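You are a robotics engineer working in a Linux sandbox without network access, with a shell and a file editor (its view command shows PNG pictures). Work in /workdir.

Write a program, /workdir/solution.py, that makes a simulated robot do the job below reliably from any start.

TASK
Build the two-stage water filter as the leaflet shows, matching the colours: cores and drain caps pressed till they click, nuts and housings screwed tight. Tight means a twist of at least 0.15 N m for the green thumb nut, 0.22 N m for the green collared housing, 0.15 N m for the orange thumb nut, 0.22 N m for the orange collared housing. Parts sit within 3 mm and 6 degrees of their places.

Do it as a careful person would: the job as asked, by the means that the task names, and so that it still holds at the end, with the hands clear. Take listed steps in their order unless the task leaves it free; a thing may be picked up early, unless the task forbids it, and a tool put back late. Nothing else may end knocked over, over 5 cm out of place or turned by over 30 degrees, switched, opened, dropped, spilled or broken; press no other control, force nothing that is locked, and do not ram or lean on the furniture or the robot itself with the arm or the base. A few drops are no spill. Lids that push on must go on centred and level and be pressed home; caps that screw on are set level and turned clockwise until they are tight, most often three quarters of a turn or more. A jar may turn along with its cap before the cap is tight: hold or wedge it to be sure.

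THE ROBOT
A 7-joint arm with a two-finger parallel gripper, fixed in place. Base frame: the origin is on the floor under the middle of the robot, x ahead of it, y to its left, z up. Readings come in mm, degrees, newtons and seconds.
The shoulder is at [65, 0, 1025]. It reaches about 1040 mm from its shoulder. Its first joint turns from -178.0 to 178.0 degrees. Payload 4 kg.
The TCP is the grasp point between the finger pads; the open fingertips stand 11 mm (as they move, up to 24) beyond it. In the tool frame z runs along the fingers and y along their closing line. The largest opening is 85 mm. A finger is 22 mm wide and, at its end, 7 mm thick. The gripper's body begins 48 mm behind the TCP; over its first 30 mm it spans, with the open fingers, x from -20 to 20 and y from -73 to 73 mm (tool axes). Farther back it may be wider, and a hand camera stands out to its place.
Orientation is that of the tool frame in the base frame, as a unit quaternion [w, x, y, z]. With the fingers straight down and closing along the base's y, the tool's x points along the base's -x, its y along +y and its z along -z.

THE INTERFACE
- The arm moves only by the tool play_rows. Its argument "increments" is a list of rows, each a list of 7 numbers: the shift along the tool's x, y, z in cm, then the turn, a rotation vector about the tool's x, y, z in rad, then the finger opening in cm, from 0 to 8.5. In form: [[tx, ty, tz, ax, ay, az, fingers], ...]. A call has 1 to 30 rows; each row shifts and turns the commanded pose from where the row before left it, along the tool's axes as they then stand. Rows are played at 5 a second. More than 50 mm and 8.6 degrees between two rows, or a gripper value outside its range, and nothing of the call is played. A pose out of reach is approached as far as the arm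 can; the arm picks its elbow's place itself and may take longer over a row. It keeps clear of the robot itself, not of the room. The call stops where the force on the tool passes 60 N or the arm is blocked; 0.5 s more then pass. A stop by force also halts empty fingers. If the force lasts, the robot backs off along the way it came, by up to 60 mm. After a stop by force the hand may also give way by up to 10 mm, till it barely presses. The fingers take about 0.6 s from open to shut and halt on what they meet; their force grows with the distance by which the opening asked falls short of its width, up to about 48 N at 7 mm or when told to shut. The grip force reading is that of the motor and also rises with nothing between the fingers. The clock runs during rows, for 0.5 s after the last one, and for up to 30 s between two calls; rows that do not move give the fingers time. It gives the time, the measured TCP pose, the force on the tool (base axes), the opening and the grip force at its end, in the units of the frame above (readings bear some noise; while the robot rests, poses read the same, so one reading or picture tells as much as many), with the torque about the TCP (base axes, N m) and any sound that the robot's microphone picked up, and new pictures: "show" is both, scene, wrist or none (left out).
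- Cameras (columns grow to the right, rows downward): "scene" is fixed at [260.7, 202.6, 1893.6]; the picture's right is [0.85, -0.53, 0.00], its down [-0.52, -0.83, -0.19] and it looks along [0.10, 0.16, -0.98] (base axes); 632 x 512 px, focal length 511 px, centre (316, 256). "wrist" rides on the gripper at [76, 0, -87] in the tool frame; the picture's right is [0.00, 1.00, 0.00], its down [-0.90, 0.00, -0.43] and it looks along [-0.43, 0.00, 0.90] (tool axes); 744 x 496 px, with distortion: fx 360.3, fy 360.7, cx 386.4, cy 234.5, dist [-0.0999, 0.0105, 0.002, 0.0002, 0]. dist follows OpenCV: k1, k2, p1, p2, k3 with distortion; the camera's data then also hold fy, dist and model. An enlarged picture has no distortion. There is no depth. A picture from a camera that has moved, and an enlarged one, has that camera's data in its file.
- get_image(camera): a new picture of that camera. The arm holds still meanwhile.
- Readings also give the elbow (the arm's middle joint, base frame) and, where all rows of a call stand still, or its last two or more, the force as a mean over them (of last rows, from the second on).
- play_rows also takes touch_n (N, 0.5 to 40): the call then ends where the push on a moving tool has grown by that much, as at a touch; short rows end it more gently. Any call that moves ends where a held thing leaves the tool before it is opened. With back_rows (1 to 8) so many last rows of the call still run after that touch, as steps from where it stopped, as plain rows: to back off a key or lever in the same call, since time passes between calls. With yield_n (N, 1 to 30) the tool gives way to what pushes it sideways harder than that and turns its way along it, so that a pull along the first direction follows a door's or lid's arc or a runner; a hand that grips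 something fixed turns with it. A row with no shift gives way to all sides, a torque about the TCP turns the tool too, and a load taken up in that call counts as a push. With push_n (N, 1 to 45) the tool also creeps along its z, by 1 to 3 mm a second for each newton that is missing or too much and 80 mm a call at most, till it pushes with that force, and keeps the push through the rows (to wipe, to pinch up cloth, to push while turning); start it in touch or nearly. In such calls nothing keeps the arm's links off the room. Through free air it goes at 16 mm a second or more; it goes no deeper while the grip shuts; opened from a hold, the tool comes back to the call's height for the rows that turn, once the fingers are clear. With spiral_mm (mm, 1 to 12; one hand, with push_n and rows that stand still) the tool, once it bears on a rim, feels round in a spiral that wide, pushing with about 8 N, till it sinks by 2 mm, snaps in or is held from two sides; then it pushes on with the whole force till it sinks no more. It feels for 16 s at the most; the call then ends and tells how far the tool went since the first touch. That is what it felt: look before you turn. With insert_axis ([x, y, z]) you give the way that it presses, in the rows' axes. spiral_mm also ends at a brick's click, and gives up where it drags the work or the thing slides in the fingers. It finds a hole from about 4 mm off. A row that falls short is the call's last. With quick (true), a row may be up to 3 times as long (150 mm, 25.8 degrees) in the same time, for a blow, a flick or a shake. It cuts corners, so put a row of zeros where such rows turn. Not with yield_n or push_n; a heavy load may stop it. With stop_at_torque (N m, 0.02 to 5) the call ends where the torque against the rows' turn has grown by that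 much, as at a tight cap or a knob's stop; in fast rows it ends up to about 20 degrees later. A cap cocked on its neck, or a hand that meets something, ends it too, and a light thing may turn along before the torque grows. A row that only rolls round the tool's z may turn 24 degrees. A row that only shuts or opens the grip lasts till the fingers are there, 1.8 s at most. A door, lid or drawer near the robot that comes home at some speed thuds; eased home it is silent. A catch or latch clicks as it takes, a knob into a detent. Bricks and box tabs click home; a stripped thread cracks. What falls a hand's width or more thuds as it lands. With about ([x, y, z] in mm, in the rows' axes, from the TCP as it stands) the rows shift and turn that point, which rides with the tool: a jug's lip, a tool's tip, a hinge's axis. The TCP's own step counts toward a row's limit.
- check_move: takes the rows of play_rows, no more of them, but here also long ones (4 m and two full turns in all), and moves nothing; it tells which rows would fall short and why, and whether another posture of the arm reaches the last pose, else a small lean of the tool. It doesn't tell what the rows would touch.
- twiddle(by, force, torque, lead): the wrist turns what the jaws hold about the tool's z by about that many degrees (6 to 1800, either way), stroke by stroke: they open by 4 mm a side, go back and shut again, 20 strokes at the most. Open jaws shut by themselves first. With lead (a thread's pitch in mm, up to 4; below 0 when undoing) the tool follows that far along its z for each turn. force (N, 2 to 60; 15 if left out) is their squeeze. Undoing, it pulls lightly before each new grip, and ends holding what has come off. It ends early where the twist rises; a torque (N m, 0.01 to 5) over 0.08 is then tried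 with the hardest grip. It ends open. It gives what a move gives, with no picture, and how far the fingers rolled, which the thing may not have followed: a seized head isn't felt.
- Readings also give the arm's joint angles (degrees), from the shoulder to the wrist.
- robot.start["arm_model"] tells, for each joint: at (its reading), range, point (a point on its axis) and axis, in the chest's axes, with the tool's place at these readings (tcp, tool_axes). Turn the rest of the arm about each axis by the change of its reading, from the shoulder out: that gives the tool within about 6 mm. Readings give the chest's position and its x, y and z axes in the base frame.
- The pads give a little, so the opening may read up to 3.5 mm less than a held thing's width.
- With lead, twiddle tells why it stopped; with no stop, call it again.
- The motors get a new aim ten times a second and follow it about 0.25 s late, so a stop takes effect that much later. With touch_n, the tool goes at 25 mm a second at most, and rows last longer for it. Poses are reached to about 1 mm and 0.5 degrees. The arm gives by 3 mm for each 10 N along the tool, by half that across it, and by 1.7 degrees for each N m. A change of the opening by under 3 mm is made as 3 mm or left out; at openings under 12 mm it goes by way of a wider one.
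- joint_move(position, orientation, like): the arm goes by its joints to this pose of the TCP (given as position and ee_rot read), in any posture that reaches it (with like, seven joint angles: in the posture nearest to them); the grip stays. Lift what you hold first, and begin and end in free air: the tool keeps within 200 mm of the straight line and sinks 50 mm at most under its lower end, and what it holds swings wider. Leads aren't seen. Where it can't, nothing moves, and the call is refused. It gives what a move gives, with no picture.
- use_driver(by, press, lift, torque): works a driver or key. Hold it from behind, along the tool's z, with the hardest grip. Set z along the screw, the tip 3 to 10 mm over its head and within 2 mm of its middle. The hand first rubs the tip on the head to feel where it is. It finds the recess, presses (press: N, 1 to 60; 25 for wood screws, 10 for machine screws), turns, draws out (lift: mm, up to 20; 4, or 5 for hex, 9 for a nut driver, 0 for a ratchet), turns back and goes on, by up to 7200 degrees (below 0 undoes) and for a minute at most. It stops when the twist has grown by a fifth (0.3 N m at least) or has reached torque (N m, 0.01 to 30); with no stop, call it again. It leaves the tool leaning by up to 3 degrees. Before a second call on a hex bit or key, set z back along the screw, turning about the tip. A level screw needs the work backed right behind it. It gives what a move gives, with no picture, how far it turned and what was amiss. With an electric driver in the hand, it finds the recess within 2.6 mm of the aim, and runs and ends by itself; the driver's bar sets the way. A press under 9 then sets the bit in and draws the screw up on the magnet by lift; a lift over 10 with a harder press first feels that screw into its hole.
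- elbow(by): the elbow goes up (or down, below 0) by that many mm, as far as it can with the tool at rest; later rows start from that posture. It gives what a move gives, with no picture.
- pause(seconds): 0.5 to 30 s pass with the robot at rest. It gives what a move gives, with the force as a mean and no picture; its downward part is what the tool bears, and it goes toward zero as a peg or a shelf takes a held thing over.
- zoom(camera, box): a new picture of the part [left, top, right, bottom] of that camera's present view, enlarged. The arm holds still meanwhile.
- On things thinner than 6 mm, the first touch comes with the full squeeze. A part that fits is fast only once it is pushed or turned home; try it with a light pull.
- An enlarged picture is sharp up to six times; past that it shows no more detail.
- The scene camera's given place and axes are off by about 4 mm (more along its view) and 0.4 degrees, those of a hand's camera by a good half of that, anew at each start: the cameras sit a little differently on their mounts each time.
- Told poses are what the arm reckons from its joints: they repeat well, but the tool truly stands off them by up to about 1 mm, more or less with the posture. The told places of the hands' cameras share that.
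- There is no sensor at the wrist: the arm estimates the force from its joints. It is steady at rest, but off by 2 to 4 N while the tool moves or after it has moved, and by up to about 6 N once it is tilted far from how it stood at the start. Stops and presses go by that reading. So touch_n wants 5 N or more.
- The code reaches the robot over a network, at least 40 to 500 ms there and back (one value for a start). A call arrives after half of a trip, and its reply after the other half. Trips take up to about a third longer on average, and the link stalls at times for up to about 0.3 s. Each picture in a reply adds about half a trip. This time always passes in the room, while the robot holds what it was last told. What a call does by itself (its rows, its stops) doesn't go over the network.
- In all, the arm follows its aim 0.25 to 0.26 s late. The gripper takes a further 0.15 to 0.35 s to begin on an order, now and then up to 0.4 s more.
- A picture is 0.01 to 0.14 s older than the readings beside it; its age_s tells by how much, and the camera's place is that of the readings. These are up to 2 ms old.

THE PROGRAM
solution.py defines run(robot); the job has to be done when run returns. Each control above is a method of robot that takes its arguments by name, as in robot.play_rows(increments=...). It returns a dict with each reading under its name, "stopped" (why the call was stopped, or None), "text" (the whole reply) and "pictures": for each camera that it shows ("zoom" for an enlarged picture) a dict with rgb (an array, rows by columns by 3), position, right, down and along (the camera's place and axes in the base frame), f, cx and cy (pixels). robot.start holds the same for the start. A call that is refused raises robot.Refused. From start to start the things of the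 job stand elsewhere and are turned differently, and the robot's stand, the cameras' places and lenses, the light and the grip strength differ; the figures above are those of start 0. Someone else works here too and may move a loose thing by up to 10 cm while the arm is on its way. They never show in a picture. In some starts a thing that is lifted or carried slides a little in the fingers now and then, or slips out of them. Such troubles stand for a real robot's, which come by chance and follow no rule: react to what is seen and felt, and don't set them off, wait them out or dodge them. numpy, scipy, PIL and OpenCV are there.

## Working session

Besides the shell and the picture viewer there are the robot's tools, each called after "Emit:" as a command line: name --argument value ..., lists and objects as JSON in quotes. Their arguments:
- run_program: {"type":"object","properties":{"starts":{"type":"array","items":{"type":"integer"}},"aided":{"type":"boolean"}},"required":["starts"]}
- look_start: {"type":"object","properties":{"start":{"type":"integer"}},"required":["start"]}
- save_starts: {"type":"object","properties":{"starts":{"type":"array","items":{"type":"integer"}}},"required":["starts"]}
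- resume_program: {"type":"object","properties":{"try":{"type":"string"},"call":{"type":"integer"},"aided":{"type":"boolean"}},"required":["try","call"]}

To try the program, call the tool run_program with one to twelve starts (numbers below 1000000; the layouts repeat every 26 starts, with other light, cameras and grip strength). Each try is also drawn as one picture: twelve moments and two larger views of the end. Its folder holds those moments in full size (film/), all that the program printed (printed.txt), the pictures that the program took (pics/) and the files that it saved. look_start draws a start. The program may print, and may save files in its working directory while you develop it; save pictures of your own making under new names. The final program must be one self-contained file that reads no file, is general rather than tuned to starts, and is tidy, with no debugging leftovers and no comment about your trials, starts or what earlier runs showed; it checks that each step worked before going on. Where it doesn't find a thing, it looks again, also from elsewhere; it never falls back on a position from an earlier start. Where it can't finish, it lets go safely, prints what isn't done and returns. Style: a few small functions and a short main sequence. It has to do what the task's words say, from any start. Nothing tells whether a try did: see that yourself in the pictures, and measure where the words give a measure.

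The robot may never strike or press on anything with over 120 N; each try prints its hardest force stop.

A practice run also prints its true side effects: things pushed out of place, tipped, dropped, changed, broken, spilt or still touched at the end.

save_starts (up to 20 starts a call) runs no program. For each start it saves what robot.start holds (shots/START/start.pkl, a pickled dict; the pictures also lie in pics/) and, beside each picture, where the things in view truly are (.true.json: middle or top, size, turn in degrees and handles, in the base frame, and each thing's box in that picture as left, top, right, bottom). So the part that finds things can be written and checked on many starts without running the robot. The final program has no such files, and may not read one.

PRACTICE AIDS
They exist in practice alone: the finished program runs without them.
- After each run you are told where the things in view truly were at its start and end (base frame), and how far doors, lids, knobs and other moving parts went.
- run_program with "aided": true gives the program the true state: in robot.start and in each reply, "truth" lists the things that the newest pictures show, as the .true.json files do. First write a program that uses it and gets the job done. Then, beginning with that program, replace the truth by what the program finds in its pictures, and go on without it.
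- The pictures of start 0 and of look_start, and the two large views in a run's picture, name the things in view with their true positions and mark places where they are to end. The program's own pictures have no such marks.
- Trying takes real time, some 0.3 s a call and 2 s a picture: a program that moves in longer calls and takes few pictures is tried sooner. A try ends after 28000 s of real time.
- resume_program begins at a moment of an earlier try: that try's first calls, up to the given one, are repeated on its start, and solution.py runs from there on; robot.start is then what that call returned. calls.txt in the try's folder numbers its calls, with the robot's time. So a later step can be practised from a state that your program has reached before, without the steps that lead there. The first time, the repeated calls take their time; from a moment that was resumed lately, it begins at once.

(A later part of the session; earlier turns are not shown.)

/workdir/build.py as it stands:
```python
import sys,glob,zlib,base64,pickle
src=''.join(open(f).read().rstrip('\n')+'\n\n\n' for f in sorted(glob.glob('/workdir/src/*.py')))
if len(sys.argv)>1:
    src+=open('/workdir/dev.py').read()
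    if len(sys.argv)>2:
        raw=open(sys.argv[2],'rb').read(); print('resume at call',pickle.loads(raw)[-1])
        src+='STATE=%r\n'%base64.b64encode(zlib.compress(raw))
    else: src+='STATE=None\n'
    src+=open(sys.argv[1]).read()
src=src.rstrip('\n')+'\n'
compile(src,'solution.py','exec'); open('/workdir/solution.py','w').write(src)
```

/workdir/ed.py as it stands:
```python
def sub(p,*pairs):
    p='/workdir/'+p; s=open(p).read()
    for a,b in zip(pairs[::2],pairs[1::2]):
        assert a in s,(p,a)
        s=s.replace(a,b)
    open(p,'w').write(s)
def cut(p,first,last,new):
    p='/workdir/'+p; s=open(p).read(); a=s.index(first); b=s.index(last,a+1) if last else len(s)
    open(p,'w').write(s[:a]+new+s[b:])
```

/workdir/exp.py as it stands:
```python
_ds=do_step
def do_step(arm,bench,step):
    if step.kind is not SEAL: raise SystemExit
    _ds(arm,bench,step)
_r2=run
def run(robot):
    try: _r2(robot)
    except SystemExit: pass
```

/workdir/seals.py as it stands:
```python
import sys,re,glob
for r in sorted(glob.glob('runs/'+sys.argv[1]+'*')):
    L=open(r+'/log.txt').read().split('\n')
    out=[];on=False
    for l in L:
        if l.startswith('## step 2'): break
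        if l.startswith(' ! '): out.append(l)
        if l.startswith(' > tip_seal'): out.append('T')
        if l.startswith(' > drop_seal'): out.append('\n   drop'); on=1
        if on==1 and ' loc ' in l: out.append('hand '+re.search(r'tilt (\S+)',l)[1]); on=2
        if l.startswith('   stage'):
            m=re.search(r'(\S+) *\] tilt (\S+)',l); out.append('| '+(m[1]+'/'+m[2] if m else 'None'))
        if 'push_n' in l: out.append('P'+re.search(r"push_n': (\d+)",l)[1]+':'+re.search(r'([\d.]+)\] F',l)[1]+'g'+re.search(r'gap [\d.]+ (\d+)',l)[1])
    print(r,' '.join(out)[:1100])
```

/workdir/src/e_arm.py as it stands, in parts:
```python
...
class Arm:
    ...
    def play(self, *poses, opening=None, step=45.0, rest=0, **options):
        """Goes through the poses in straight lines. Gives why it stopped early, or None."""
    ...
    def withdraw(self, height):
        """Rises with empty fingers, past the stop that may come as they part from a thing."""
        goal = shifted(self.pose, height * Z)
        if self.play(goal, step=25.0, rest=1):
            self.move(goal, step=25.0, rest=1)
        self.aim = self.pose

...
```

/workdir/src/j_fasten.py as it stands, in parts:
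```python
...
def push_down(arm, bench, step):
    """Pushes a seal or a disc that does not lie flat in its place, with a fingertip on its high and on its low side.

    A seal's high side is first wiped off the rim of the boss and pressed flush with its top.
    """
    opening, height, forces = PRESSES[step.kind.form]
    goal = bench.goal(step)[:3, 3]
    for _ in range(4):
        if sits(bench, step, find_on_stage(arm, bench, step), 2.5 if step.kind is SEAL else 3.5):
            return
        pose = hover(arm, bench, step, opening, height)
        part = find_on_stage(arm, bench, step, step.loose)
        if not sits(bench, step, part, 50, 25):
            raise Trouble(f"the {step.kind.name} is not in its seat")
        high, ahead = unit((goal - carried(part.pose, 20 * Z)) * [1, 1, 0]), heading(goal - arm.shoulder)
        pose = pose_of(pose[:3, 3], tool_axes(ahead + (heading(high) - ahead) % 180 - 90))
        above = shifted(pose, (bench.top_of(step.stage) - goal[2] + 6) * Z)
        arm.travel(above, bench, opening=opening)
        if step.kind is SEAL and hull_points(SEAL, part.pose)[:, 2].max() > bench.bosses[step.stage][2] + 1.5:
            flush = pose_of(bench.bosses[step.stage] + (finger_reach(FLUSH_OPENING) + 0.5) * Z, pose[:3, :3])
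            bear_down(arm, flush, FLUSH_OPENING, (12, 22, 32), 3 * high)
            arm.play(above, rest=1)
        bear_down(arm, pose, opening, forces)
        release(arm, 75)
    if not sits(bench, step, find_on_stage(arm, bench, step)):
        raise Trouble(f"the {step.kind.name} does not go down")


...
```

Emit:
run_program --starts '[26,28,33,35,36,37,38,52,53,55,56,57]'

```text
start 26: the program ran to its end; ended at 225 s after 128 calls; force stops 0; side effects: none; picture: runs/042_start26/film.png
truly, at the start (base frame, mm): housing seal middle [605.0, 243.0, 760.0], turned -39.0 degrees; white felt pad middle [243.0, 544.0, 745.0], turned 120.0 degrees; black carbon disc middle [223.0, 736.0, 745.0], turned -144.0 degrees; white felt pad middle [219.0, 644.0, 745.0], turned 17.0 degrees; black carbon disc middle [186.0, 502.0, 745.0], turned 137.0 degrees; white felt pad middle [255.0, 398.0, 745.0], turned -39.0 degrees; housing seal middle [677.0, 185.0, 760.0], turned -39.0 degrees; yellow strainer disc middle [70.0, 609.0, 744.0], turned -139.0 degrees; blue softener ring middle [88.0, 697.0, 746.0], turned 117.0 degrees; blue softener ring middle [319.0, 726.0, 746.0], turned -118.0 degrees; blue softener ring middle [390.0, 567.0, 746.0], turned -130.0 degrees; yellow strainer disc middle [427.0, 620.0, 744.0], turned -119.0 degrees; green core tube middle [338.0, 336.0, 752.0], turned 160.0 degrees; green thumb nut middle [471.0, 536.0, 745.0], turned -48.0 degrees; green collared housing middle [787.0, 122.0, 768.0], turned -3.0 degrees; red drain cap middle [768.0, 353.0, 747.0], turned -109.0 degrees
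truly, at the end (base frame, mm): housing seal middle [448.0, 451.0, 786.0], turned -41.0 degrees; white felt pad middle [243.0, 544.0, 745.0], turned 120.0 degrees; black carbon disc middle [223.0, 736.0, 745.0], turned -144.0 degrees; white felt pad middle [219.0, 644.0, 745.0], turned 17.0 degrees; black carbon disc middle [186.0, 502.0, 745.0], turned 137.0 degrees; white felt pad middle [255.0, 398.0, 745.0], turned -39.0 degrees; housing seal middle [522.0, 377.0, 786.0], turned -42.0 degrees; yellow strainer disc middle [70.0, 609.0, 744.0], turned -139.0 degrees; blue softener ring middle [88.0, 697.0, 746.0], turned 117.0 degrees; blue softener ring middle [319.0, 726.0, 746.0], turned -118.0 degrees; blue softener ring middle [390.0, 567.0, 746.0], turned -130.0 degrees; yellow strainer disc middle [427.0, 620.0, 744.0], turned -119.0 degrees; green core tube middle [338.0, 336.0, 752.0], turned 160.0 degrees; green thumb nut middle [471.0, 536.0, 745.0], turned -48.0 degrees; green collared housing middle [787.0, 122.0, 768.0], turned -3.0 degrees; red drain cap middle [768.0, 353.0, 747.0], turned -109.0 degrees

start 28: the program ran to its end; ended at 252 s after 121 calls; force stops 0; side effects: none; picture: runs/042_start28/film.png
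truly, at the start (base frame, mm): housing seal middle [589.0, 184.0, 760.0], turned -47.0 degrees; white felt pad middle [331.0, 375.0, 745.0], turned 19.0 degrees; black carbon disc middle [124.0, 575.0, 745.0], turned 8.0 degrees; white felt pad middle [514.0, 476.0, 745.0], turned 43.0 degrees; black carbon disc middle [245.0, 515.0, 745.0], turned -147.0 degrees; white felt pad middle [225.0, 594.0, 745.0], turned -173.0 degrees; housing seal middle [651.0, 116.0, 760.0], turned -47.0 degrees; yellow strainer disc middle [228.0, 421.0, 744.0], turned -138.0 degrees; blue softener ring middle [87.0, 638.0, 746.0], turned 106.0 degrees; blue softener ring middle [350.0, 554.0, 746.0], turned -21.0 degrees; blue softener ring middle [183.0, 494.0, 746.0], turned 144.0 degrees; yellow strainer disc middle [439.0, 541.0, 744.0], turned 4.0 degrees; green core tube middle [444.0, 181.0, 752.0], turned -129.0 degrees; green thumb nut middle [544.0, 104.0, 745.0], turned -151.0 degrees; green collared housing middle [760.0, 253.0, 768.0], turned 29.0 degrees; red drain cap middle [671.0, 40.0, 747.0], turned -125.0 degrees
truly, at the end (base frame, mm): housing seal middle [447.0, 381.0, 786.0], turned -47.0 degrees; white felt pad middle [331.0, 375.0, 745.0], turned 19.0 degrees; black carbon disc middle [124.0, 575.0, 745.0], turned 8.0 degrees; white felt pad middle [514.0, 476.0, 745.0], turned 43.0 degrees; black carbon disc middle [245.0, 515.0, 745.0], turned -147.0 degrees; white felt pad middle [225.0, 594.0, 745.0], turned -173.0 degrees; housing seal middle [522.0, 306.0, 786.0], turned -46.0 degrees; yellow strainer disc middle [228.0, 421.0, 744.0], turned -138.0 degrees; blue softener ring middle [87.0, 638.0, 746.0], turned 106.0 degrees; blue softener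 ring middle [350.0, 554.0, 746.0], turned -21.0 degrees; blue softener ring middle [183.0, 494.0, 746.0], turned 144.0 degrees; yellow strainer disc middle [439.0, 541.0, 744.0], turned 4.0 degrees; green core tube middle [444.0, 181.0, 752.0], turned -129.0 degrees; green thumb nut middle [544.0, 104.0, 745.0], turned -151.0 degrees; green collared housing middle [760.0, 253.0, 768.0], turned 29.0 degrees; red drain cap middle [671.0, 40.0, 747.0], turned -125.0 degrees

start 33: the program ran to its end; ended at 290 s after 130 calls; force stops 0; side effects: none; picture: runs/042_start33/film.png
truly, at the start (base frame, mm): housing seal middle [471.0, 253.0, 760.0], turned -41.0 degrees; white felt pad middle [16.0, 734.0, 745.0], turned 47.0 degrees; black carbon disc middle [48.0, 613.0, 745.0], turned -4.0 degrees; white felt pad middle [119.0, 583.0, 745.0], turned -11.0 degrees; black carbon disc middle [204.0, 801.0, 745.0], turned -98.0 degrees; white felt pad middle [277.0, 509.0, 745.0], turned 101.0 degrees; housing seal middle [540.0, 193.0, 760.0], turned -41.0 degrees; yellow strainer disc middle [240.0, 587.0, 744.0], turned 147.0 degrees; blue softener ring middle [361.0, 235.0, 746.0], turned -117.0 degrees; blue softener ring middle [187.0, 336.0, 746.0], turned -120.0 degrees; blue softener ring middle [344.0, 742.0, 746.0], turned 5.0 degrees; yellow strainer disc middle [173.0, 646.0, 744.0], turned 159.0 degrees; green core tube middle [742.0, 252.0, 753.0], turned 42.0 degrees; green thumb nut middle [256.0, 295.0, 745.0], turned 179.0 degrees; green collared housing middle [638.0, 141.0, 768.0], turned 141.0 degrees; red drain cap middle [151.0, 524.0, 747.0], turned -15.0 degrees
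truly, at the end (base frame, mm): housing seal middle [416.0, 341.0, 786.0], turned -47.0 degrees; white felt pad middle [16.0, 734.0, 745.0], turned 47.0 degrees; black carbon disc middle [48.0, 613.0, 745.0], turned -4.0 degrees; white felt pad middle [119.0, 583.0, 745.0], turned -11.0 degrees; black carbon disc middle [204.0, 801.0, 745.0], turned -98.0 degrees; white felt pad middle [277.0, 509.0, 745.0], turned 101.0 degrees; housing seal middle [342.0, 416.0, 786.0], turned -42.0 degrees; yellow strainer disc middle [240.0, 587.0, 744.0], turned 147.0 degrees; blue softener ring middle [361.0, 235.0, 746.0], turned -117.0 degrees; blue softener ring middle [187.0, 336.0, 746.0], turned -120.0 degrees; blue softener ring middle [344.0, 742.0, 746.0], turned 5.0 degrees; yellow strainer disc middle [173.0, 646.0, 744.0], turned 159.0 degrees; green core tube middle [742.0, 252.0, 753.0], turned 42.0 degrees; green thumb nut middle [256.0, 295.0, 745.0], turned 179.0 degrees; green collared housing middle [638.0, 141.0, 768.0], turned 141.0 degrees; red drain cap middle [151.0, 524.0, 747.0], turned -15.0 degrees

start 35: the program ran to its end; ended at 222 s after 117 calls; force stops 0; side effects: none; picture: runs/042_start35/film.png
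truly, at the start (base frame, mm): housing seal middle [511.0, 253.0, 760.0], turned -45.0 degrees; white felt pad middle [397.0, 568.0, 745.0], turned -70.0 degrees; black carbon disc middle [423.0, 737.0, 745.0], turned 28.0 degrees; white felt pad middle [487.0, 545.0, 745.0], turned 165.0 degrees; black carbon disc middle [161.0, 755.0, 745.0], turned -54.0 degrees; white felt pad middle [215.0, 424.0, 745.0], turned 61.0 degrees; housing seal middle [576.0, 188.0, 760.0], turned -45.0 degrees; yellow strainer disc middle [250.0, 478.0, 744.0], turned -139.0 degrees; blue softener ring middle [182.0, 548.0, 746.0], turned -154.0 degrees; blue softener ring middle [298.0, 353.0, 746.0], turned -144.0 degrees; blue softener ring middle [587.0, 425.0, 746.0], turned -135.0 degrees; yellow strainer disc middle [39.0, 682.0, 744.0], turned 162.0 degrees; green core tube middle [422.0, 183.0, 752.0], turned -41.0 degrees; green thumb nut middle [256.0, 720.0, 745.0], turned -21.0 degrees; green collared housing middle [672.0, 352.0, 768.0], turned -148.0 degrees; red drain cap middle [526.0, 151.0, 747.0], turned -37.0 degrees
truly, at the end (base frame, mm): housing seal middle [376.0, 452.0, 786.0], turned -49.0 degrees; white felt pad middle [397.0, 568.0, 745.0], turned -70.0 degrees; black carbon disc middle [423.0, 737.0, 745.0], turned 28.0 degrees; white felt pad middle [487.0, 545.0, 745.0], turned 165.0 degrees; black carbon disc middle [161.0, 755.0, 745.0], turned -54.0 degrees; white felt pad middle [215.0, 424.0, 745.0], turned 61.0 degrees; housing seal middle [452.0, 377.0, 786.0], turned -52.0 degrees; yellow strainer disc middle [250.0, 478.0, 744.0], turned -139.0 degrees; blue softener ring middle [182.0, 548.0, 746.0], turned -154.0 degrees; blue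 softener ring middle [298.0, 353.0, 746.0], turned -144.0 degrees; blue softener ring middle [587.0, 425.0, 746.0], turned -135.0 degrees; yellow strainer disc middle [39.0, 682.0, 744.0], turned 162.0 degrees; green core tube middle [422.0, 183.0, 752.0], turned -41.0 degrees; green thumb nut middle [256.0, 720.0, 745.0], turned -21.0 degrees; green collared housing middle [672.0, 352.0, 768.0], turned -148.0 degrees; red drain cap middle [526.0, 151.0, 747.0], turned -37.0 degrees

start 36: the program ran to its end; ended at 275 s after 147 calls; force stops 0; side effects: none; picture: runs/042_start36/film.png
truly, at the start (base frame, mm): housing seal middle [481.0, 20.0, 760.0], turned -96.0 degrees; white felt pad middle [684.0, 220.0, 745.0], turned -128.0 degrees; black carbon disc middle [624.0, 456.0, 745.0], turned 108.0 degrees; white felt pad middle [470.0, 507.0, 745.0], turned -144.0 degrees; black carbon disc middle [580.0, 566.0, 745.0], turned 12.0 degrees; white felt pad middle [394.0, 48.0, 745.0], turned 60.0 degrees; housing seal middle [472.0, -71.0, 760.0], turned -96.0 degrees; yellow strainer disc middle [388.0, 538.0, 744.0], turned 174.0 degrees; blue softener ring middle [443.0, 574.0, 746.0], turned -3.0 degrees; blue softener ring middle [715.0, 490.0, 746.0], turned 4.0 degrees; blue softener ring middle [683.0, 350.0, 746.0], turned 133.0 degrees; yellow strainer disc middle [556.0, 361.0, 744.0], turned -158.0 degrees; green core tube middle [662.0, 67.0, 752.0], turned -151.0 degrees; green thumb nut middle [670.0, 149.0, 745.0], turned 17.0 degrees; green collared housing middle [372.0, -140.0, 768.0], turned 96.0 degrees; red drain cap middle [438.0, 182.0, 747.0], turned -74.0 degrees
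truly, at the end (base frame, mm): housing seal middle [536.0, 147.0, 786.0], turned -96.0 degrees; white felt pad middle [684.0, 220.0, 745.0], turned -128.0 degrees; black carbon disc middle [624.0, 456.0, 745.0], turned 108.0 degrees; white felt pad middle [470.0, 507.0, 745.0], turned -144.0 degrees; black carbon disc middle [580.0, 566.0, 745.0], turned 12.0 degrees; white felt pad middle [394.0, 48.0, 745.0], turned 60.0 degrees; housing seal middle [536.0, 254.0, 786.0], turned -94.0 degrees; yellow strainer disc middle [388.0, 538.0, 744.0], turned 174.0 degrees; blue softener ring middle [443.0, 574.0, 746.0], turned -3.0 degrees; blue softener ring middle [715.0, 490.0, 746.0], turned 4.0 degrees; blue softener ring middle [683.0, 350.0, 746.0], turned 133.0 degrees; yellow strainer disc middle [556.0, 361.0, 744.0], turned -158.0 degrees; green core tube middle [662.0, 67.0, 752.0], turned -151.0 degrees; green thumb nut middle [670.0, 149.0, 745.0], turned 17.0 degrees; green collared housing middle [372.0, -140.0, 768.0], turned 96.0 degrees; red drain cap middle [438.0, 182.0, 747.0], turned -74.0 degrees

start 37: the program ran to its end; ended at 208 s after 115 calls; force stops 0; side effects: none; picture: runs/042_start37/film.png
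truly, at the start (base frame, mm): housing seal middle [420.0, 311.0, 760.0], turned -47.0 degrees; white felt pad middle [248.0, 425.0, 745.0], turned 97.0 degrees; black carbon disc middle [330.0, 635.0, 745.0], turned -63.0 degrees; white felt pad middle [202.0, 787.0, 745.0], turned 89.0 degrees; black carbon disc middle [119.0, 520.0, 745.0], turned -23.0 degrees; white felt pad middle [39.0, 701.0, 745.0], turned -105.0 degrees; housing seal middle [483.0, 243.0, 760.0], turned -47.0 degrees; yellow strainer disc middle [224.0, 677.0, 744.0], turned -141.0 degrees; blue softener ring middle [158.0, 452.0, 746.0], turned -57.0 degrees; blue softener ring middle [-47.0, 715.0, 746.0], turned 54.0 degrees; blue softener ring middle [490.0, 522.0, 746.0], turned -15.0 degrees; yellow strainer disc middle [70.0, 581.0, 744.0], turned 64.0 degrees; green core tube middle [555.0, 427.0, 752.0], turned -87.0 degrees; green thumb nut middle [413.0, 529.0, 745.0], turned -143.0 degrees; green collared housing middle [611.0, 77.0, 768.0], turned 41.0 degrees; red drain cap middle [181.0, 596.0, 747.0], turned 152.0 degrees
truly, at the end (base frame, mm): housing seal middle [305.0, 523.0, 786.0], turned -55.0 degrees; white felt pad middle [248.0, 425.0, 745.0], turned 97.0 degrees; black carbon disc middle [330.0, 635.0, 745.0], turned -63.0 degrees; white felt pad middle [202.0, 787.0, 745.0], turned 89.0 degrees; black carbon disc middle [119.0, 520.0, 745.0], turned -23.0 degrees; housing seal middle [381.0, 448.0, 786.0], turned -48.0 degrees; yellow strainer disc middle [224.0, 677.0, 744.0], turned -141.0 degrees; blue softener ring middle [158.0, 452.0, 746.0], turned -57.0 degrees; blue softener ring middle [490.0, 522.0, 746.0], turned -15.0 degrees; green core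 tube middle [555.0, 427.0, 752.0], turned -87.0 degrees; green thumb nut middle [413.0, 529.0, 745.0], turned -143.0 degrees; green collared housing middle [611.0, 77.0, 768.0], turned 41.0 degrees; red drain cap middle [181.0, 596.0, 747.0], turned 152.0 degrees; orange core tube middle [338.0, 385.0, 752.0], turned -169.0 degrees; orange thumb nut middle [406.0, 597.0, 745.0], turned -63.0 degrees; orange collared housing middle [632.0, 340.0, 768.0], turned 178.0 degrees

start 38: the program ran to its end; ended at 182 s after 93 calls; force stops 0; side effects: none; picture: runs/042_start38/film.png
truly, at the start (base frame, mm): housing seal middle [687.0, 259.0, 760.0], turned -69.0 degrees; white felt pad middle [408.0, 663.0, 745.0], turned 66.0 degrees; black carbon disc middle [184.0, 636.0, 745.0], turned -84.0 degrees; white felt pad middle [456.0, 574.0, 745.0], turned -26.0 degrees; black carbon disc middle [115.0, 601.0, 745.0], turned -25.0 degrees; white felt pad middle [309.0, 308.0, 745.0], turned -90.0 degrees; housing seal middle [720.0, 173.0, 760.0], turned -69.0 degrees; yellow strainer disc middle [508.0, 512.0, 744.0], turned -22.0 degrees; blue softener ring middle [291.0, 470.0, 746.0], turned 126.0 degrees; blue softener ring middle [223.0, 522.0, 746.0], turned -96.0 degrees; blue softener ring middle [192.0, 409.0, 746.0], turned -78.0 degrees; yellow strainer disc middle [377.0, 483.0, 744.0], turned 26.0 degrees; green core tube middle [577.0, 453.0, 752.0], turned 168.0 degrees; green thumb nut middle [393.0, 265.0, 745.0], turned 99.0 degrees; green collared housing middle [747.0, -28.0, 768.0], turned -173.0 degrees; red drain cap middle [568.0, 105.0, 747.0], turned -85.0 degrees
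truly, at the end (base frame, mm): housing seal middle [522.0, 306.0, 786.0], turned -65.0 degrees; white felt pad middle [408.0, 663.0, 745.0], turned 66.0 degrees; black carbon disc middle [184.0, 636.0, 745.0], turned -84.0 degrees; white felt pad middle [456.0, 574.0, 745.0], turned -26.0 degrees; black carbon disc middle [115.0, 601.0, 745.0], turned -25.0 degrees; white felt pad middle [309.0, 308.0, 745.0], turned -90.0 degrees; housing seal middle [447.0, 381.0, 786.0], turned -65.0 degrees; yellow strainer disc middle [508.0, 512.0, 744.0], turned -22.0 degrees; blue softener ring middle [291.0, 470.0, 746.0], turned 126.0 degrees; blue softener ring middle [223.0, 522.0, 746.0], turned -96.0 degrees; blue softener ring middle [192.0, 409.0, 746.0], turned -78.0 degrees; yellow strainer disc middle [377.0, 483.0, 744.0], turned 26.0 degrees; green core tube middle [577.0, 453.0, 752.0], turned 168.0 degrees; green thumb nut middle [393.0, 265.0, 745.0], turned 99.0 degrees; green collared housing middle [747.0, -28.0, 768.0], turned -173.0 degrees; red drain cap middle [568.0, 105.0, 747.0], turned -85.0 degrees

start 52: the program ran to its end; ended at 232 s after 113 calls; force stops 0; side effects: none; picture: runs/042_start52/film.png
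truly, at the start (base frame, mm): housing seal middle [605.0, 243.0, 760.0], turned -39.0 degrees; white felt pad middle [243.0, 544.0, 745.0], turned 120.0 degrees; black carbon disc middle [223.0, 736.0, 745.0], turned -144.0 degrees; white felt pad middle [219.0, 644.0, 745.0], turned 17.0 degrees; black carbon disc middle [186.0, 502.0, 745.0], turned 137.0 degrees; white felt pad middle [255.0, 398.0, 745.0], turned -39.0 degrees; housing seal middle [677.0, 185.0, 760.0], turned -39.0 degrees; yellow strainer disc middle [70.0, 609.0, 744.0], turned -139.0 degrees; blue softener ring middle [88.0, 697.0, 746.0], turned 117.0 degrees; blue softener ring middle [319.0, 726.0, 746.0], turned -118.0 degrees; blue softener ring middle [390.0, 567.0, 746.0], turned -130.0 degrees; yellow strainer disc middle [427.0, 620.0, 744.0], turned -119.0 degrees; green core tube middle [338.0, 336.0, 752.0], turned 160.0 degrees; green thumb nut middle [471.0, 536.0, 745.0], turned -48.0 degrees; green collared housing middle [787.0, 122.0, 768.0], turned -3.0 degrees; red drain cap middle [768.0, 353.0, 747.0], turned -109.0 degrees
truly, at the end (base frame, mm): housing seal middle [448.0, 451.0, 786.0], turned -37.0 degrees; white felt pad middle [243.0, 544.0, 745.0], turned 120.0 degrees; black carbon disc middle [223.0, 736.0, 745.0], turned -144.0 degrees; white felt pad middle [219.0, 644.0, 745.0], turned 17.0 degrees; black carbon disc middle [186.0, 502.0, 745.0], turned 137.0 degrees; white felt pad middle [255.0, 398.0, 745.0], turned -39.0 degrees; housing seal middle [522.0, 376.0, 786.0], turned -35.0 degrees; yellow strainer disc middle [70.0, 609.0, 744.0], turned -139.0 degrees; blue softener ring middle [88.0, 697.0, 746.0], turned 117.0 degrees; blue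 softener ring middle [319.0, 726.0, 746.0], turned -118.0 degrees; blue softener ring middle [390.0, 567.0, 746.0], turned -130.0 degrees; yellow strainer disc middle [427.0, 620.0, 744.0], turned -119.0 degrees; green core tube middle [338.0, 336.0, 752.0], turned 160.0 degrees; green thumb nut middle [471.0, 536.0, 745.0], turned -48.0 degrees; green collared housing middle [787.0, 122.0, 768.0], turned -3.0 degrees; red drain cap middle [768.0, 353.0, 747.0], turned -109.0 degrees

start 53: the program ran to its end; ended at 223 s after 123 calls; force stops 1, the hardest at 60 N; side effects: none; picture: runs/042_start53/film.png
truly, at the start (base frame, mm): housing seal middle [557.0, 153.0, 760.0], turned -47.0 degrees; white felt pad middle [492.0, 379.0, 745.0], turned 146.0 degrees; black carbon disc middle [360.0, 511.0, 745.0], turned -56.0 degrees; white felt pad middle [337.0, 439.0, 745.0], turned -99.0 degrees; black carbon disc middle [282.0, 605.0, 745.0], turned 69.0 degrees; white felt pad middle [203.0, 535.0, 745.0], turned 177.0 degrees; housing seal middle [619.0, 85.0, 760.0], turned -47.0 degrees; yellow strainer disc middle [80.0, 581.0, 744.0], turned -27.0 degrees; blue softener ring middle [353.0, 164.0, 746.0], turned 92.0 degrees; blue softener ring middle [257.0, 472.0, 746.0], turned -128.0 degrees; blue softener ring middle [253.0, 366.0, 746.0], turned 3.0 degrees; yellow strainer disc middle [384.0, 245.0, 744.0], turned -1.0 degrees; green core tube middle [728.0, 227.0, 752.0], turned -44.0 degrees; green thumb nut middle [430.0, 457.0, 745.0], turned 0.0 degrees; green collared housing middle [465.0, 47.0, 768.0], turned -141.0 degrees; red drain cap middle [424.0, 186.0, 747.0], turned -37.0 degrees
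truly, at the end (base frame, mm): housing seal middle [486.0, 269.0, 786.0], turned -54.0 degrees; white felt pad middle [492.0, 379.0, 745.0], turned 146.0 degrees; black carbon disc middle [360.0, 511.0, 745.0], turned -56.0 degrees; black carbon disc middle [282.0, 605.0, 745.0], turned 69.0 degrees; white felt pad middle [203.0, 535.0, 745.0], turned 177.0 degrees; housing seal middle [412.0, 346.0, 786.0], turned -50.0 degrees; yellow strainer disc middle [80.0, 581.0, 744.0], turned -27.0 degrees; blue softener ring middle [353.0, 164.0, 746.0], turned 92.0 degrees; blue softener ring middle [257.0, 472.0, 746.0], turned -128.0 degrees; blue softener ring middle [253.0, 366.0, 746.0], turned 3.0 degrees; yellow strainer disc middle [384.0, 245.0, 744.0], turned -1.0 degrees; green core tube middle [728.0, 227.0, 752.0], turned -44.0 degrees; green thumb nut middle [430.0, 457.0, 745.0], turned 0.0 degrees; green collared housing middle [465.0, 47.0, 768.0], turned -141.0 degrees; red drain cap middle [424.0, 186.0, 747.0], turned -37.0 degrees; orange core tube middle [374.0, 297.0, 755.0], turned 174.0 degrees

start 55: the program ran to its end; ended at 236 s after 122 calls; force stops 0; side effects: none; picture: runs/042_start55/film.png
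truly, at the start (base frame, mm): housing seal middle [607.0, 219.0, 760.0], turned -47.0 degrees; white felt pad middle [66.0, 631.0, 745.0], turned -82.0 degrees; black carbon disc middle [294.0, 443.0, 745.0], turned 108.0 degrees; white felt pad middle [239.0, 680.0, 745.0], turned 150.0 degrees; black carbon disc middle [127.0, 675.0, 745.0], turned 58.0 degrees; white felt pad middle [235.0, 355.0, 745.0], turned 109.0 degrees; housing seal middle [670.0, 152.0, 760.0], turned -47.0 degrees; yellow strainer disc middle [389.0, 561.0, 744.0], turned 29.0 degrees; blue softener ring middle [304.0, 525.0, 746.0], turned -109.0 degrees; blue softener ring middle [176.0, 531.0, 746.0], turned -33.0 degrees; blue softener ring middle [335.0, 708.0, 746.0], turned 127.0 degrees; yellow strainer disc middle [517.0, 498.0, 744.0], turned 13.0 degrees; green core tube middle [562.0, 457.0, 752.0], turned 95.0 degrees; green thumb nut middle [303.0, 370.0, 745.0], turned -134.0 degrees; green collared housing middle [544.0, 98.0, 768.0], turned -96.0 degrees; red drain cap middle [477.0, 201.0, 747.0], turned -144.0 degrees
truly, at the end (base frame, mm): housing seal middle [412.0, 416.0, 786.0], turned -46.0 degrees; white felt pad middle [66.0, 631.0, 745.0], turned -82.0 degrees; black carbon disc middle [294.0, 443.0, 745.0], turned 108.0 degrees; white felt pad middle [239.0, 680.0, 745.0], turned 150.0 degrees; black carbon disc middle [127.0, 675.0, 745.0], turned 58.0 degrees; white felt pad middle [235.0, 355.0, 745.0], turned 109.0 degrees; housing seal middle [487.0, 341.0, 786.0], turned -48.0 degrees; yellow strainer disc middle [389.0, 561.0, 744.0], turned 29.0 degrees; blue softener ring middle [304.0, 525.0, 746.0], turned -109.0 degrees; blue softener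 ring middle [176.0, 531.0, 746.0], turned -33.0 degrees; blue softener ring middle [335.0, 708.0, 746.0], turned 127.0 degrees; yellow strainer disc middle [517.0, 498.0, 744.0], turned 13.0 degrees; green core tube middle [562.0, 457.0, 752.0], turned 95.0 degrees; green thumb nut middle [303.0, 370.0, 745.0], turned -134.0 degrees; green collared housing middle [544.0, 98.0, 768.0], turned -96.0 degrees; red drain cap middle [477.0, 201.0, 747.0], turned -144.0 degrees

start 56: the program ran to its end; ended at 254 s after 117 calls; force stops 0; side effects: none; picture: runs/042_start56/film.png
truly, at the start (base frame, mm): housing seal middle [405.0, 245.0, 760.0], turned -54.0 degrees; white felt pad middle [138.0, 676.0, 745.0], turned 114.0 degrees; black carbon disc middle [244.0, 550.0, 745.0], turned 38.0 degrees; white felt pad middle [88.0, 403.0, 745.0], turned 75.0 degrees; black carbon disc middle [73.0, 735.0, 745.0], turned -174.0 degrees; white felt pad middle [-71.0, 640.0, 745.0], turned -62.0 degrees; housing seal middle [459.0, 170.0, 760.0], turned -54.0 degrees; yellow strainer disc middle [341.0, 573.0, 744.0], turned -154.0 degrees; blue softener ring middle [274.0, 282.0, 746.0], turned -153.0 degrees; blue softener ring middle [56.0, 650.0, 746.0], turned 79.0 degrees; blue softener ring middle [170.0, 608.0, 746.0], turned -49.0 degrees; yellow strainer disc middle [33.0, 528.0, 744.0], turned -10.0 degrees; green core tube middle [556.0, 97.0, 752.0], turned -87.0 degrees; green thumb nut middle [132.0, 449.0, 745.0], turned 142.0 degrees; green collared housing middle [646.0, 367.0, 768.0], turned 17.0 degrees; red drain cap middle [463.0, 499.0, 747.0], turned -55.0 degrees
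truly, at the end (base frame, mm): housing seal middle [305.0, 450.0, 786.0], turned -54.0 degrees; white felt pad middle [138.0, 676.0, 745.0], turned 114.0 degrees; black carbon disc middle [244.0, 550.0, 745.0], turned 38.0 degrees; white felt pad middle [88.0, 403.0, 745.0], turned 75.0 degrees; black carbon disc middle [73.0, 735.0, 745.0], turned -174.0 degrees; white felt pad middle [-71.0, 640.0, 745.0], turned -62.0 degrees; housing seal middle [381.0, 376.0, 786.0], turned -55.0 degrees; yellow strainer disc middle [341.0, 573.0, 744.0], turned -154.0 degrees; blue softener ring middle [274.0, 282.0, 746.0], turned -153.0 degrees; blue softener ring middle [56.0, 650.0, 746.0], turned 79.0 degrees; blue softener ring middle [170.0, 608.0, 746.0], turned -49.0 degrees; yellow strainer disc middle [33.0, 528.0, 744.0], turned -10.0 degrees; green core tube middle [556.0, 97.0, 752.0], turned -87.0 degrees; green thumb nut middle [132.0, 449.0, 745.0], turned 142.0 degrees; green collared housing middle [646.0, 367.0, 768.0], turned 17.0 degrees; red drain cap middle [463.0, 499.0, 747.0], turned -55.0 degrees

start 57: the program ran to its end; ended at 308 s after 143 calls; force stops 0; side effects: none; picture: runs/042_start57/film.png
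truly, at the start (base frame, mm): housing seal middle [457.0, 93.0, 760.0], turned -92.0 degrees; white felt pad middle [364.0, 484.0, 745.0], turned -54.0 degrees; black carbon disc middle [622.0, 635.0, 745.0], turned -25.0 degrees; white felt pad middle [599.0, 559.0, 745.0], turned -35.0 degrees; black carbon disc middle [425.0, 580.0, 745.0], turned -83.0 degrees; white felt pad middle [602.0, 251.0, 745.0], turned 176.0 degrees; housing seal middle [454.0, 1.0, 760.0], turned -92.0 degrees; yellow strainer disc middle [498.0, 595.0, 744.0], turned 88.0 degrees; blue softener ring middle [637.0, 370.0, 746.0], turned -172.0 degrees; blue softener ring middle [332.0, 377.0, 746.0], turned 5.0 degrees; blue softener ring middle [443.0, 503.0, 746.0], turned -87.0 degrees; yellow strainer disc middle [526.0, 446.0, 744.0], turned -7.0 degrees; green core tube middle [673.0, 17.0, 752.0], turned 93.0 degrees; green thumb nut middle [337.0, 85.0, 745.0], turned 163.0 degrees; green collared housing middle [390.0, -120.0, 768.0], turned -118.0 degrees; red drain cap middle [603.0, 470.0, 747.0], turned 78.0 degrees
truly, at the end (base frame, mm): housing seal middle [486.0, 197.0, 786.0], turned -96.0 degrees; white felt pad middle [364.0, 484.0, 745.0], turned -54.0 degrees; black carbon disc middle [622.0, 635.0, 745.0], turned -25.0 degrees; white felt pad middle [599.0, 559.0, 745.0], turned -35.0 degrees; black carbon disc middle [425.0, 580.0, 745.0], turned -83.0 degrees; white felt pad middle [602.0, 251.0, 745.0], turned 176.0 degrees; housing seal middle [485.0, 303.0, 786.0], turned -91.0 degrees; yellow strainer disc middle [498.0, 595.0, 744.0], turned 88.0 degrees; blue softener ring middle [637.0, 370.0, 746.0], turned -172.0 degrees; blue softener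 ring middle [332.0, 377.0, 746.0], turned 5.0 degrees; blue softener ring middle [443.0, 503.0, 746.0], turned -87.0 degrees; yellow strainer disc middle [526.0, 446.0, 744.0], turned -7.0 degrees; green core tube middle [673.0, 17.0, 752.0], turned 93.0 degrees; green thumb nut middle [337.0, 85.0, 745.0], turned 163.0 degrees; green collared housing middle [390.0, -120.0, 768.0], turned -118.0 degrees; red drain cap middle [603.0, 470.0, 747.0], turned 78.0 degrees
```

```bash
cd /workdir && python3 seals.py 042; grep -B6 -A3 "60 N\|passed" runs/042_start53/log.txt | sed -E 's/ +/ /g' | cut -c1-260 | head -30
```

```text
runs/042_start26 T T 
   drop hand 3.8 | 12.3/7.2 | 12.2/6.8 P12:822.7g2 P20:817.9g5 P28:808.4g7 | 0.3/4.5 T 
   drop hand 3.8 | 12.9/5.0 | 13.2/4.1 P12:822.9g1 P20:809.0g5 | 1./0.8
runs/042_start28 T 
   drop hand 4.4 | 12./8.4 | 12.8/8.3 P12:822.7g4 P20:808.7g5 | -0.3/2.6 T 
   drop hand 5.5 | 12.2/10.4 | 12.4/10.4 P12:822.6g1 P20:808.7g4 | 0.7/0.1
runs/042_start33 T 
   drop hand 23.6 | 10.8/12.4 | 11.3/12.6 P12:822.8g2 P20:809.6g5 P28:808.4g7 | -0.8/4.1 T 
   drop hand 18.8 | 11.4/8.3 | 11.7/8.4 P12:822.6g2 P20:808.4g4 | 0.1/0.5
runs/042_start35 T 
   drop hand 7.8 | 11./7.5 | 11.2/6.9 P12:822.9g2 P20:809.7g3 P28:808.8g7 | 0.1/0.1 T 
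   drop hand 25.3 | 10.7/7.9 | 11.4/7.7 P12:822.8g1 P20:813.0g3 P28:808.3g7 | 0.5/0.3
runs/042_start36 T 
   drop hand 4.3 | 10.4/9.5 | 11.3/9.4 P12:822.8g2 P20:808.6g4 | 0.3/0.4 T 
   drop hand 1.9 | 8.5/6.6 | 9.2/7.5 P20:809.1g3 | 0.2/0.4
runs/042_start37 T 
   drop hand 10.7 | 10.5/8.1 | 10.7/7.5 P12:823.3g0 P20:808.5g4 | 0.1/0.2 T 
   drop hand 2.3 | 11./9.8 | 11.2/10.6 P12:822.8g2 P20:814.7g4 P28:808.4g7 | 0.2/0.5
runs/042_start38 T 
   drop hand 4.3 | -1.1/1.8 T 
   drop hand 4.1 | -0.4/0.7
runs/042_start52 T 
   drop hand 4.1 | 8.9/11.2 | 9.3/11.3 P12:822.9g2 P20:809.2g4 | 0.6/0.8 T 
   drop hand 3.7 | 3.9/6.1 | 4.4/6.2 P20:808.9g5 | 0.6/0.4
runs/042_start53 T 
   drop hand 1.7 | 9.3/9.1 | 10./9.4 P12:822.3g3 P20:808.6g4 | -0.1/2.9 T 
   drop hand 5.6 | 10.2/16.4 | 10.7/16.3 P12:824.6g2 P22:822.9g2 P20:809.2g0 | -0.2/2.5
runs/042_start55 T 
   drop hand 5.4 | 12.1/8.6 | 12.5/8.3 P12:823.0g3 P20:808.7g5 | 0.2/0.5 T 
   drop hand 5.9 | 11.5/9.6 | 11.6/9.1 P12:823.2g1 P20:808.8g4 | 0.3/0.4
runs/042_start56 T 
   drop hand 3.7 | 5.4/9.3 | 5.5/8.2 P20:808.9g6 | -0.2/2.0 T 
   drop hand 25.9 | 9.4/14.1 | 9.1/13.3 P12:823.2g2 P20:808.7g4 | 0.3/0.2
runs/042_start57 T 
   drop hand 5.1 | 12./9.2 | 12.5/9.7 P12:823.0g2 P20:808.9g4 | 0.3/1.1 T 
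   drop hand 18.9 | 9.3/16.4 | 9.5/16.3 P12:823.8g3 P20:808.6g5 | 0.6/0.4
 114 play 3 {'touch_n': 7} t 208.0 [485.2, 270.3, 827.2] F [0.0, -1.7, 2.5] gap 36.0 0.0 q [ 48 42 26 93 -21 50 -19] stopped in row 3: TOUCH 
 115 play 13 {'push_n': 12} t 211.1 [485.9, 275.8, 824.6] F [-1.3, -1.3, 12.1] gap 37.2 2.1 q [ 48 42 25 93 -22 50 -19] 
 116 play 9 {'push_n': 22} t 213.5 [485.8, 274.1, 822.9] F [-5.9, -4.0, 21.9] gap 33.2 2.8 q [ 48 42 25 92 -21 50 -20] 
 117 play 2 t 214.9 [485.2, 270.2, 822.7] F [0.3, 1.0, 2.4] gap 36.4 0.2 q [ 47 42 25 93 -22 50 -19] stopped in row 2: the held thing left the tool; the commanded pose is now the measured one 
 118 play 2 t 215.8 [485.2, 270.1, 822.7] F [0.9, 0.5, -0.1] gap 49.6 0.1 q [ 48 42 25 93 -22 50 -19] 
 119 play 5 {'touch_n': 7} t 217.1 [485.5, 270.5, 819.8] F [-1.6, -1.3, 0.8] gap 49.6 0.0 q [ 47 42 25 93 -22 50 -19] stopped in row 3: TOUCH 
 120 play 9 {'push_n': 20} t 219.8 [487.8, 270.6, 809.2] F [-0.5, -0.6, 2.4] gap 49.2 0.3 q [ 47 43 24 93 -22 49 -19] stopped in row 9: the force on the tool passed its limit at 60 N (the readings are from after the stop); the commanded pose is now the measure
 121 play 2 t 221.6 [487.8, 271.0, 809.0] F [-0.3, -2.0, 2.8] gap 75.2 0.0 q [ 47 43 24 93 -22 48 -19] 
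 122 play 4 t 223.0 [487.6, 270.9, 878.1] F [2.4, -1.5, 0.4] gap 75.2 0.1 q [ 48 37 26 89 -18 58 -22] 
 loc 32 black seal [484.9 268.9 784.3] tilt 0.6 of 1 share 0.99
```

```bash
cd /workdir && python3 - <<'EOF'
from ed import *
sub('src/j_fasten.py','            arm.play(above, rest=1)\n','            arm.withdraw(6)\n')
EOF
: > exp.py; python3 build.py exp.py
```

```text
(no output)
```

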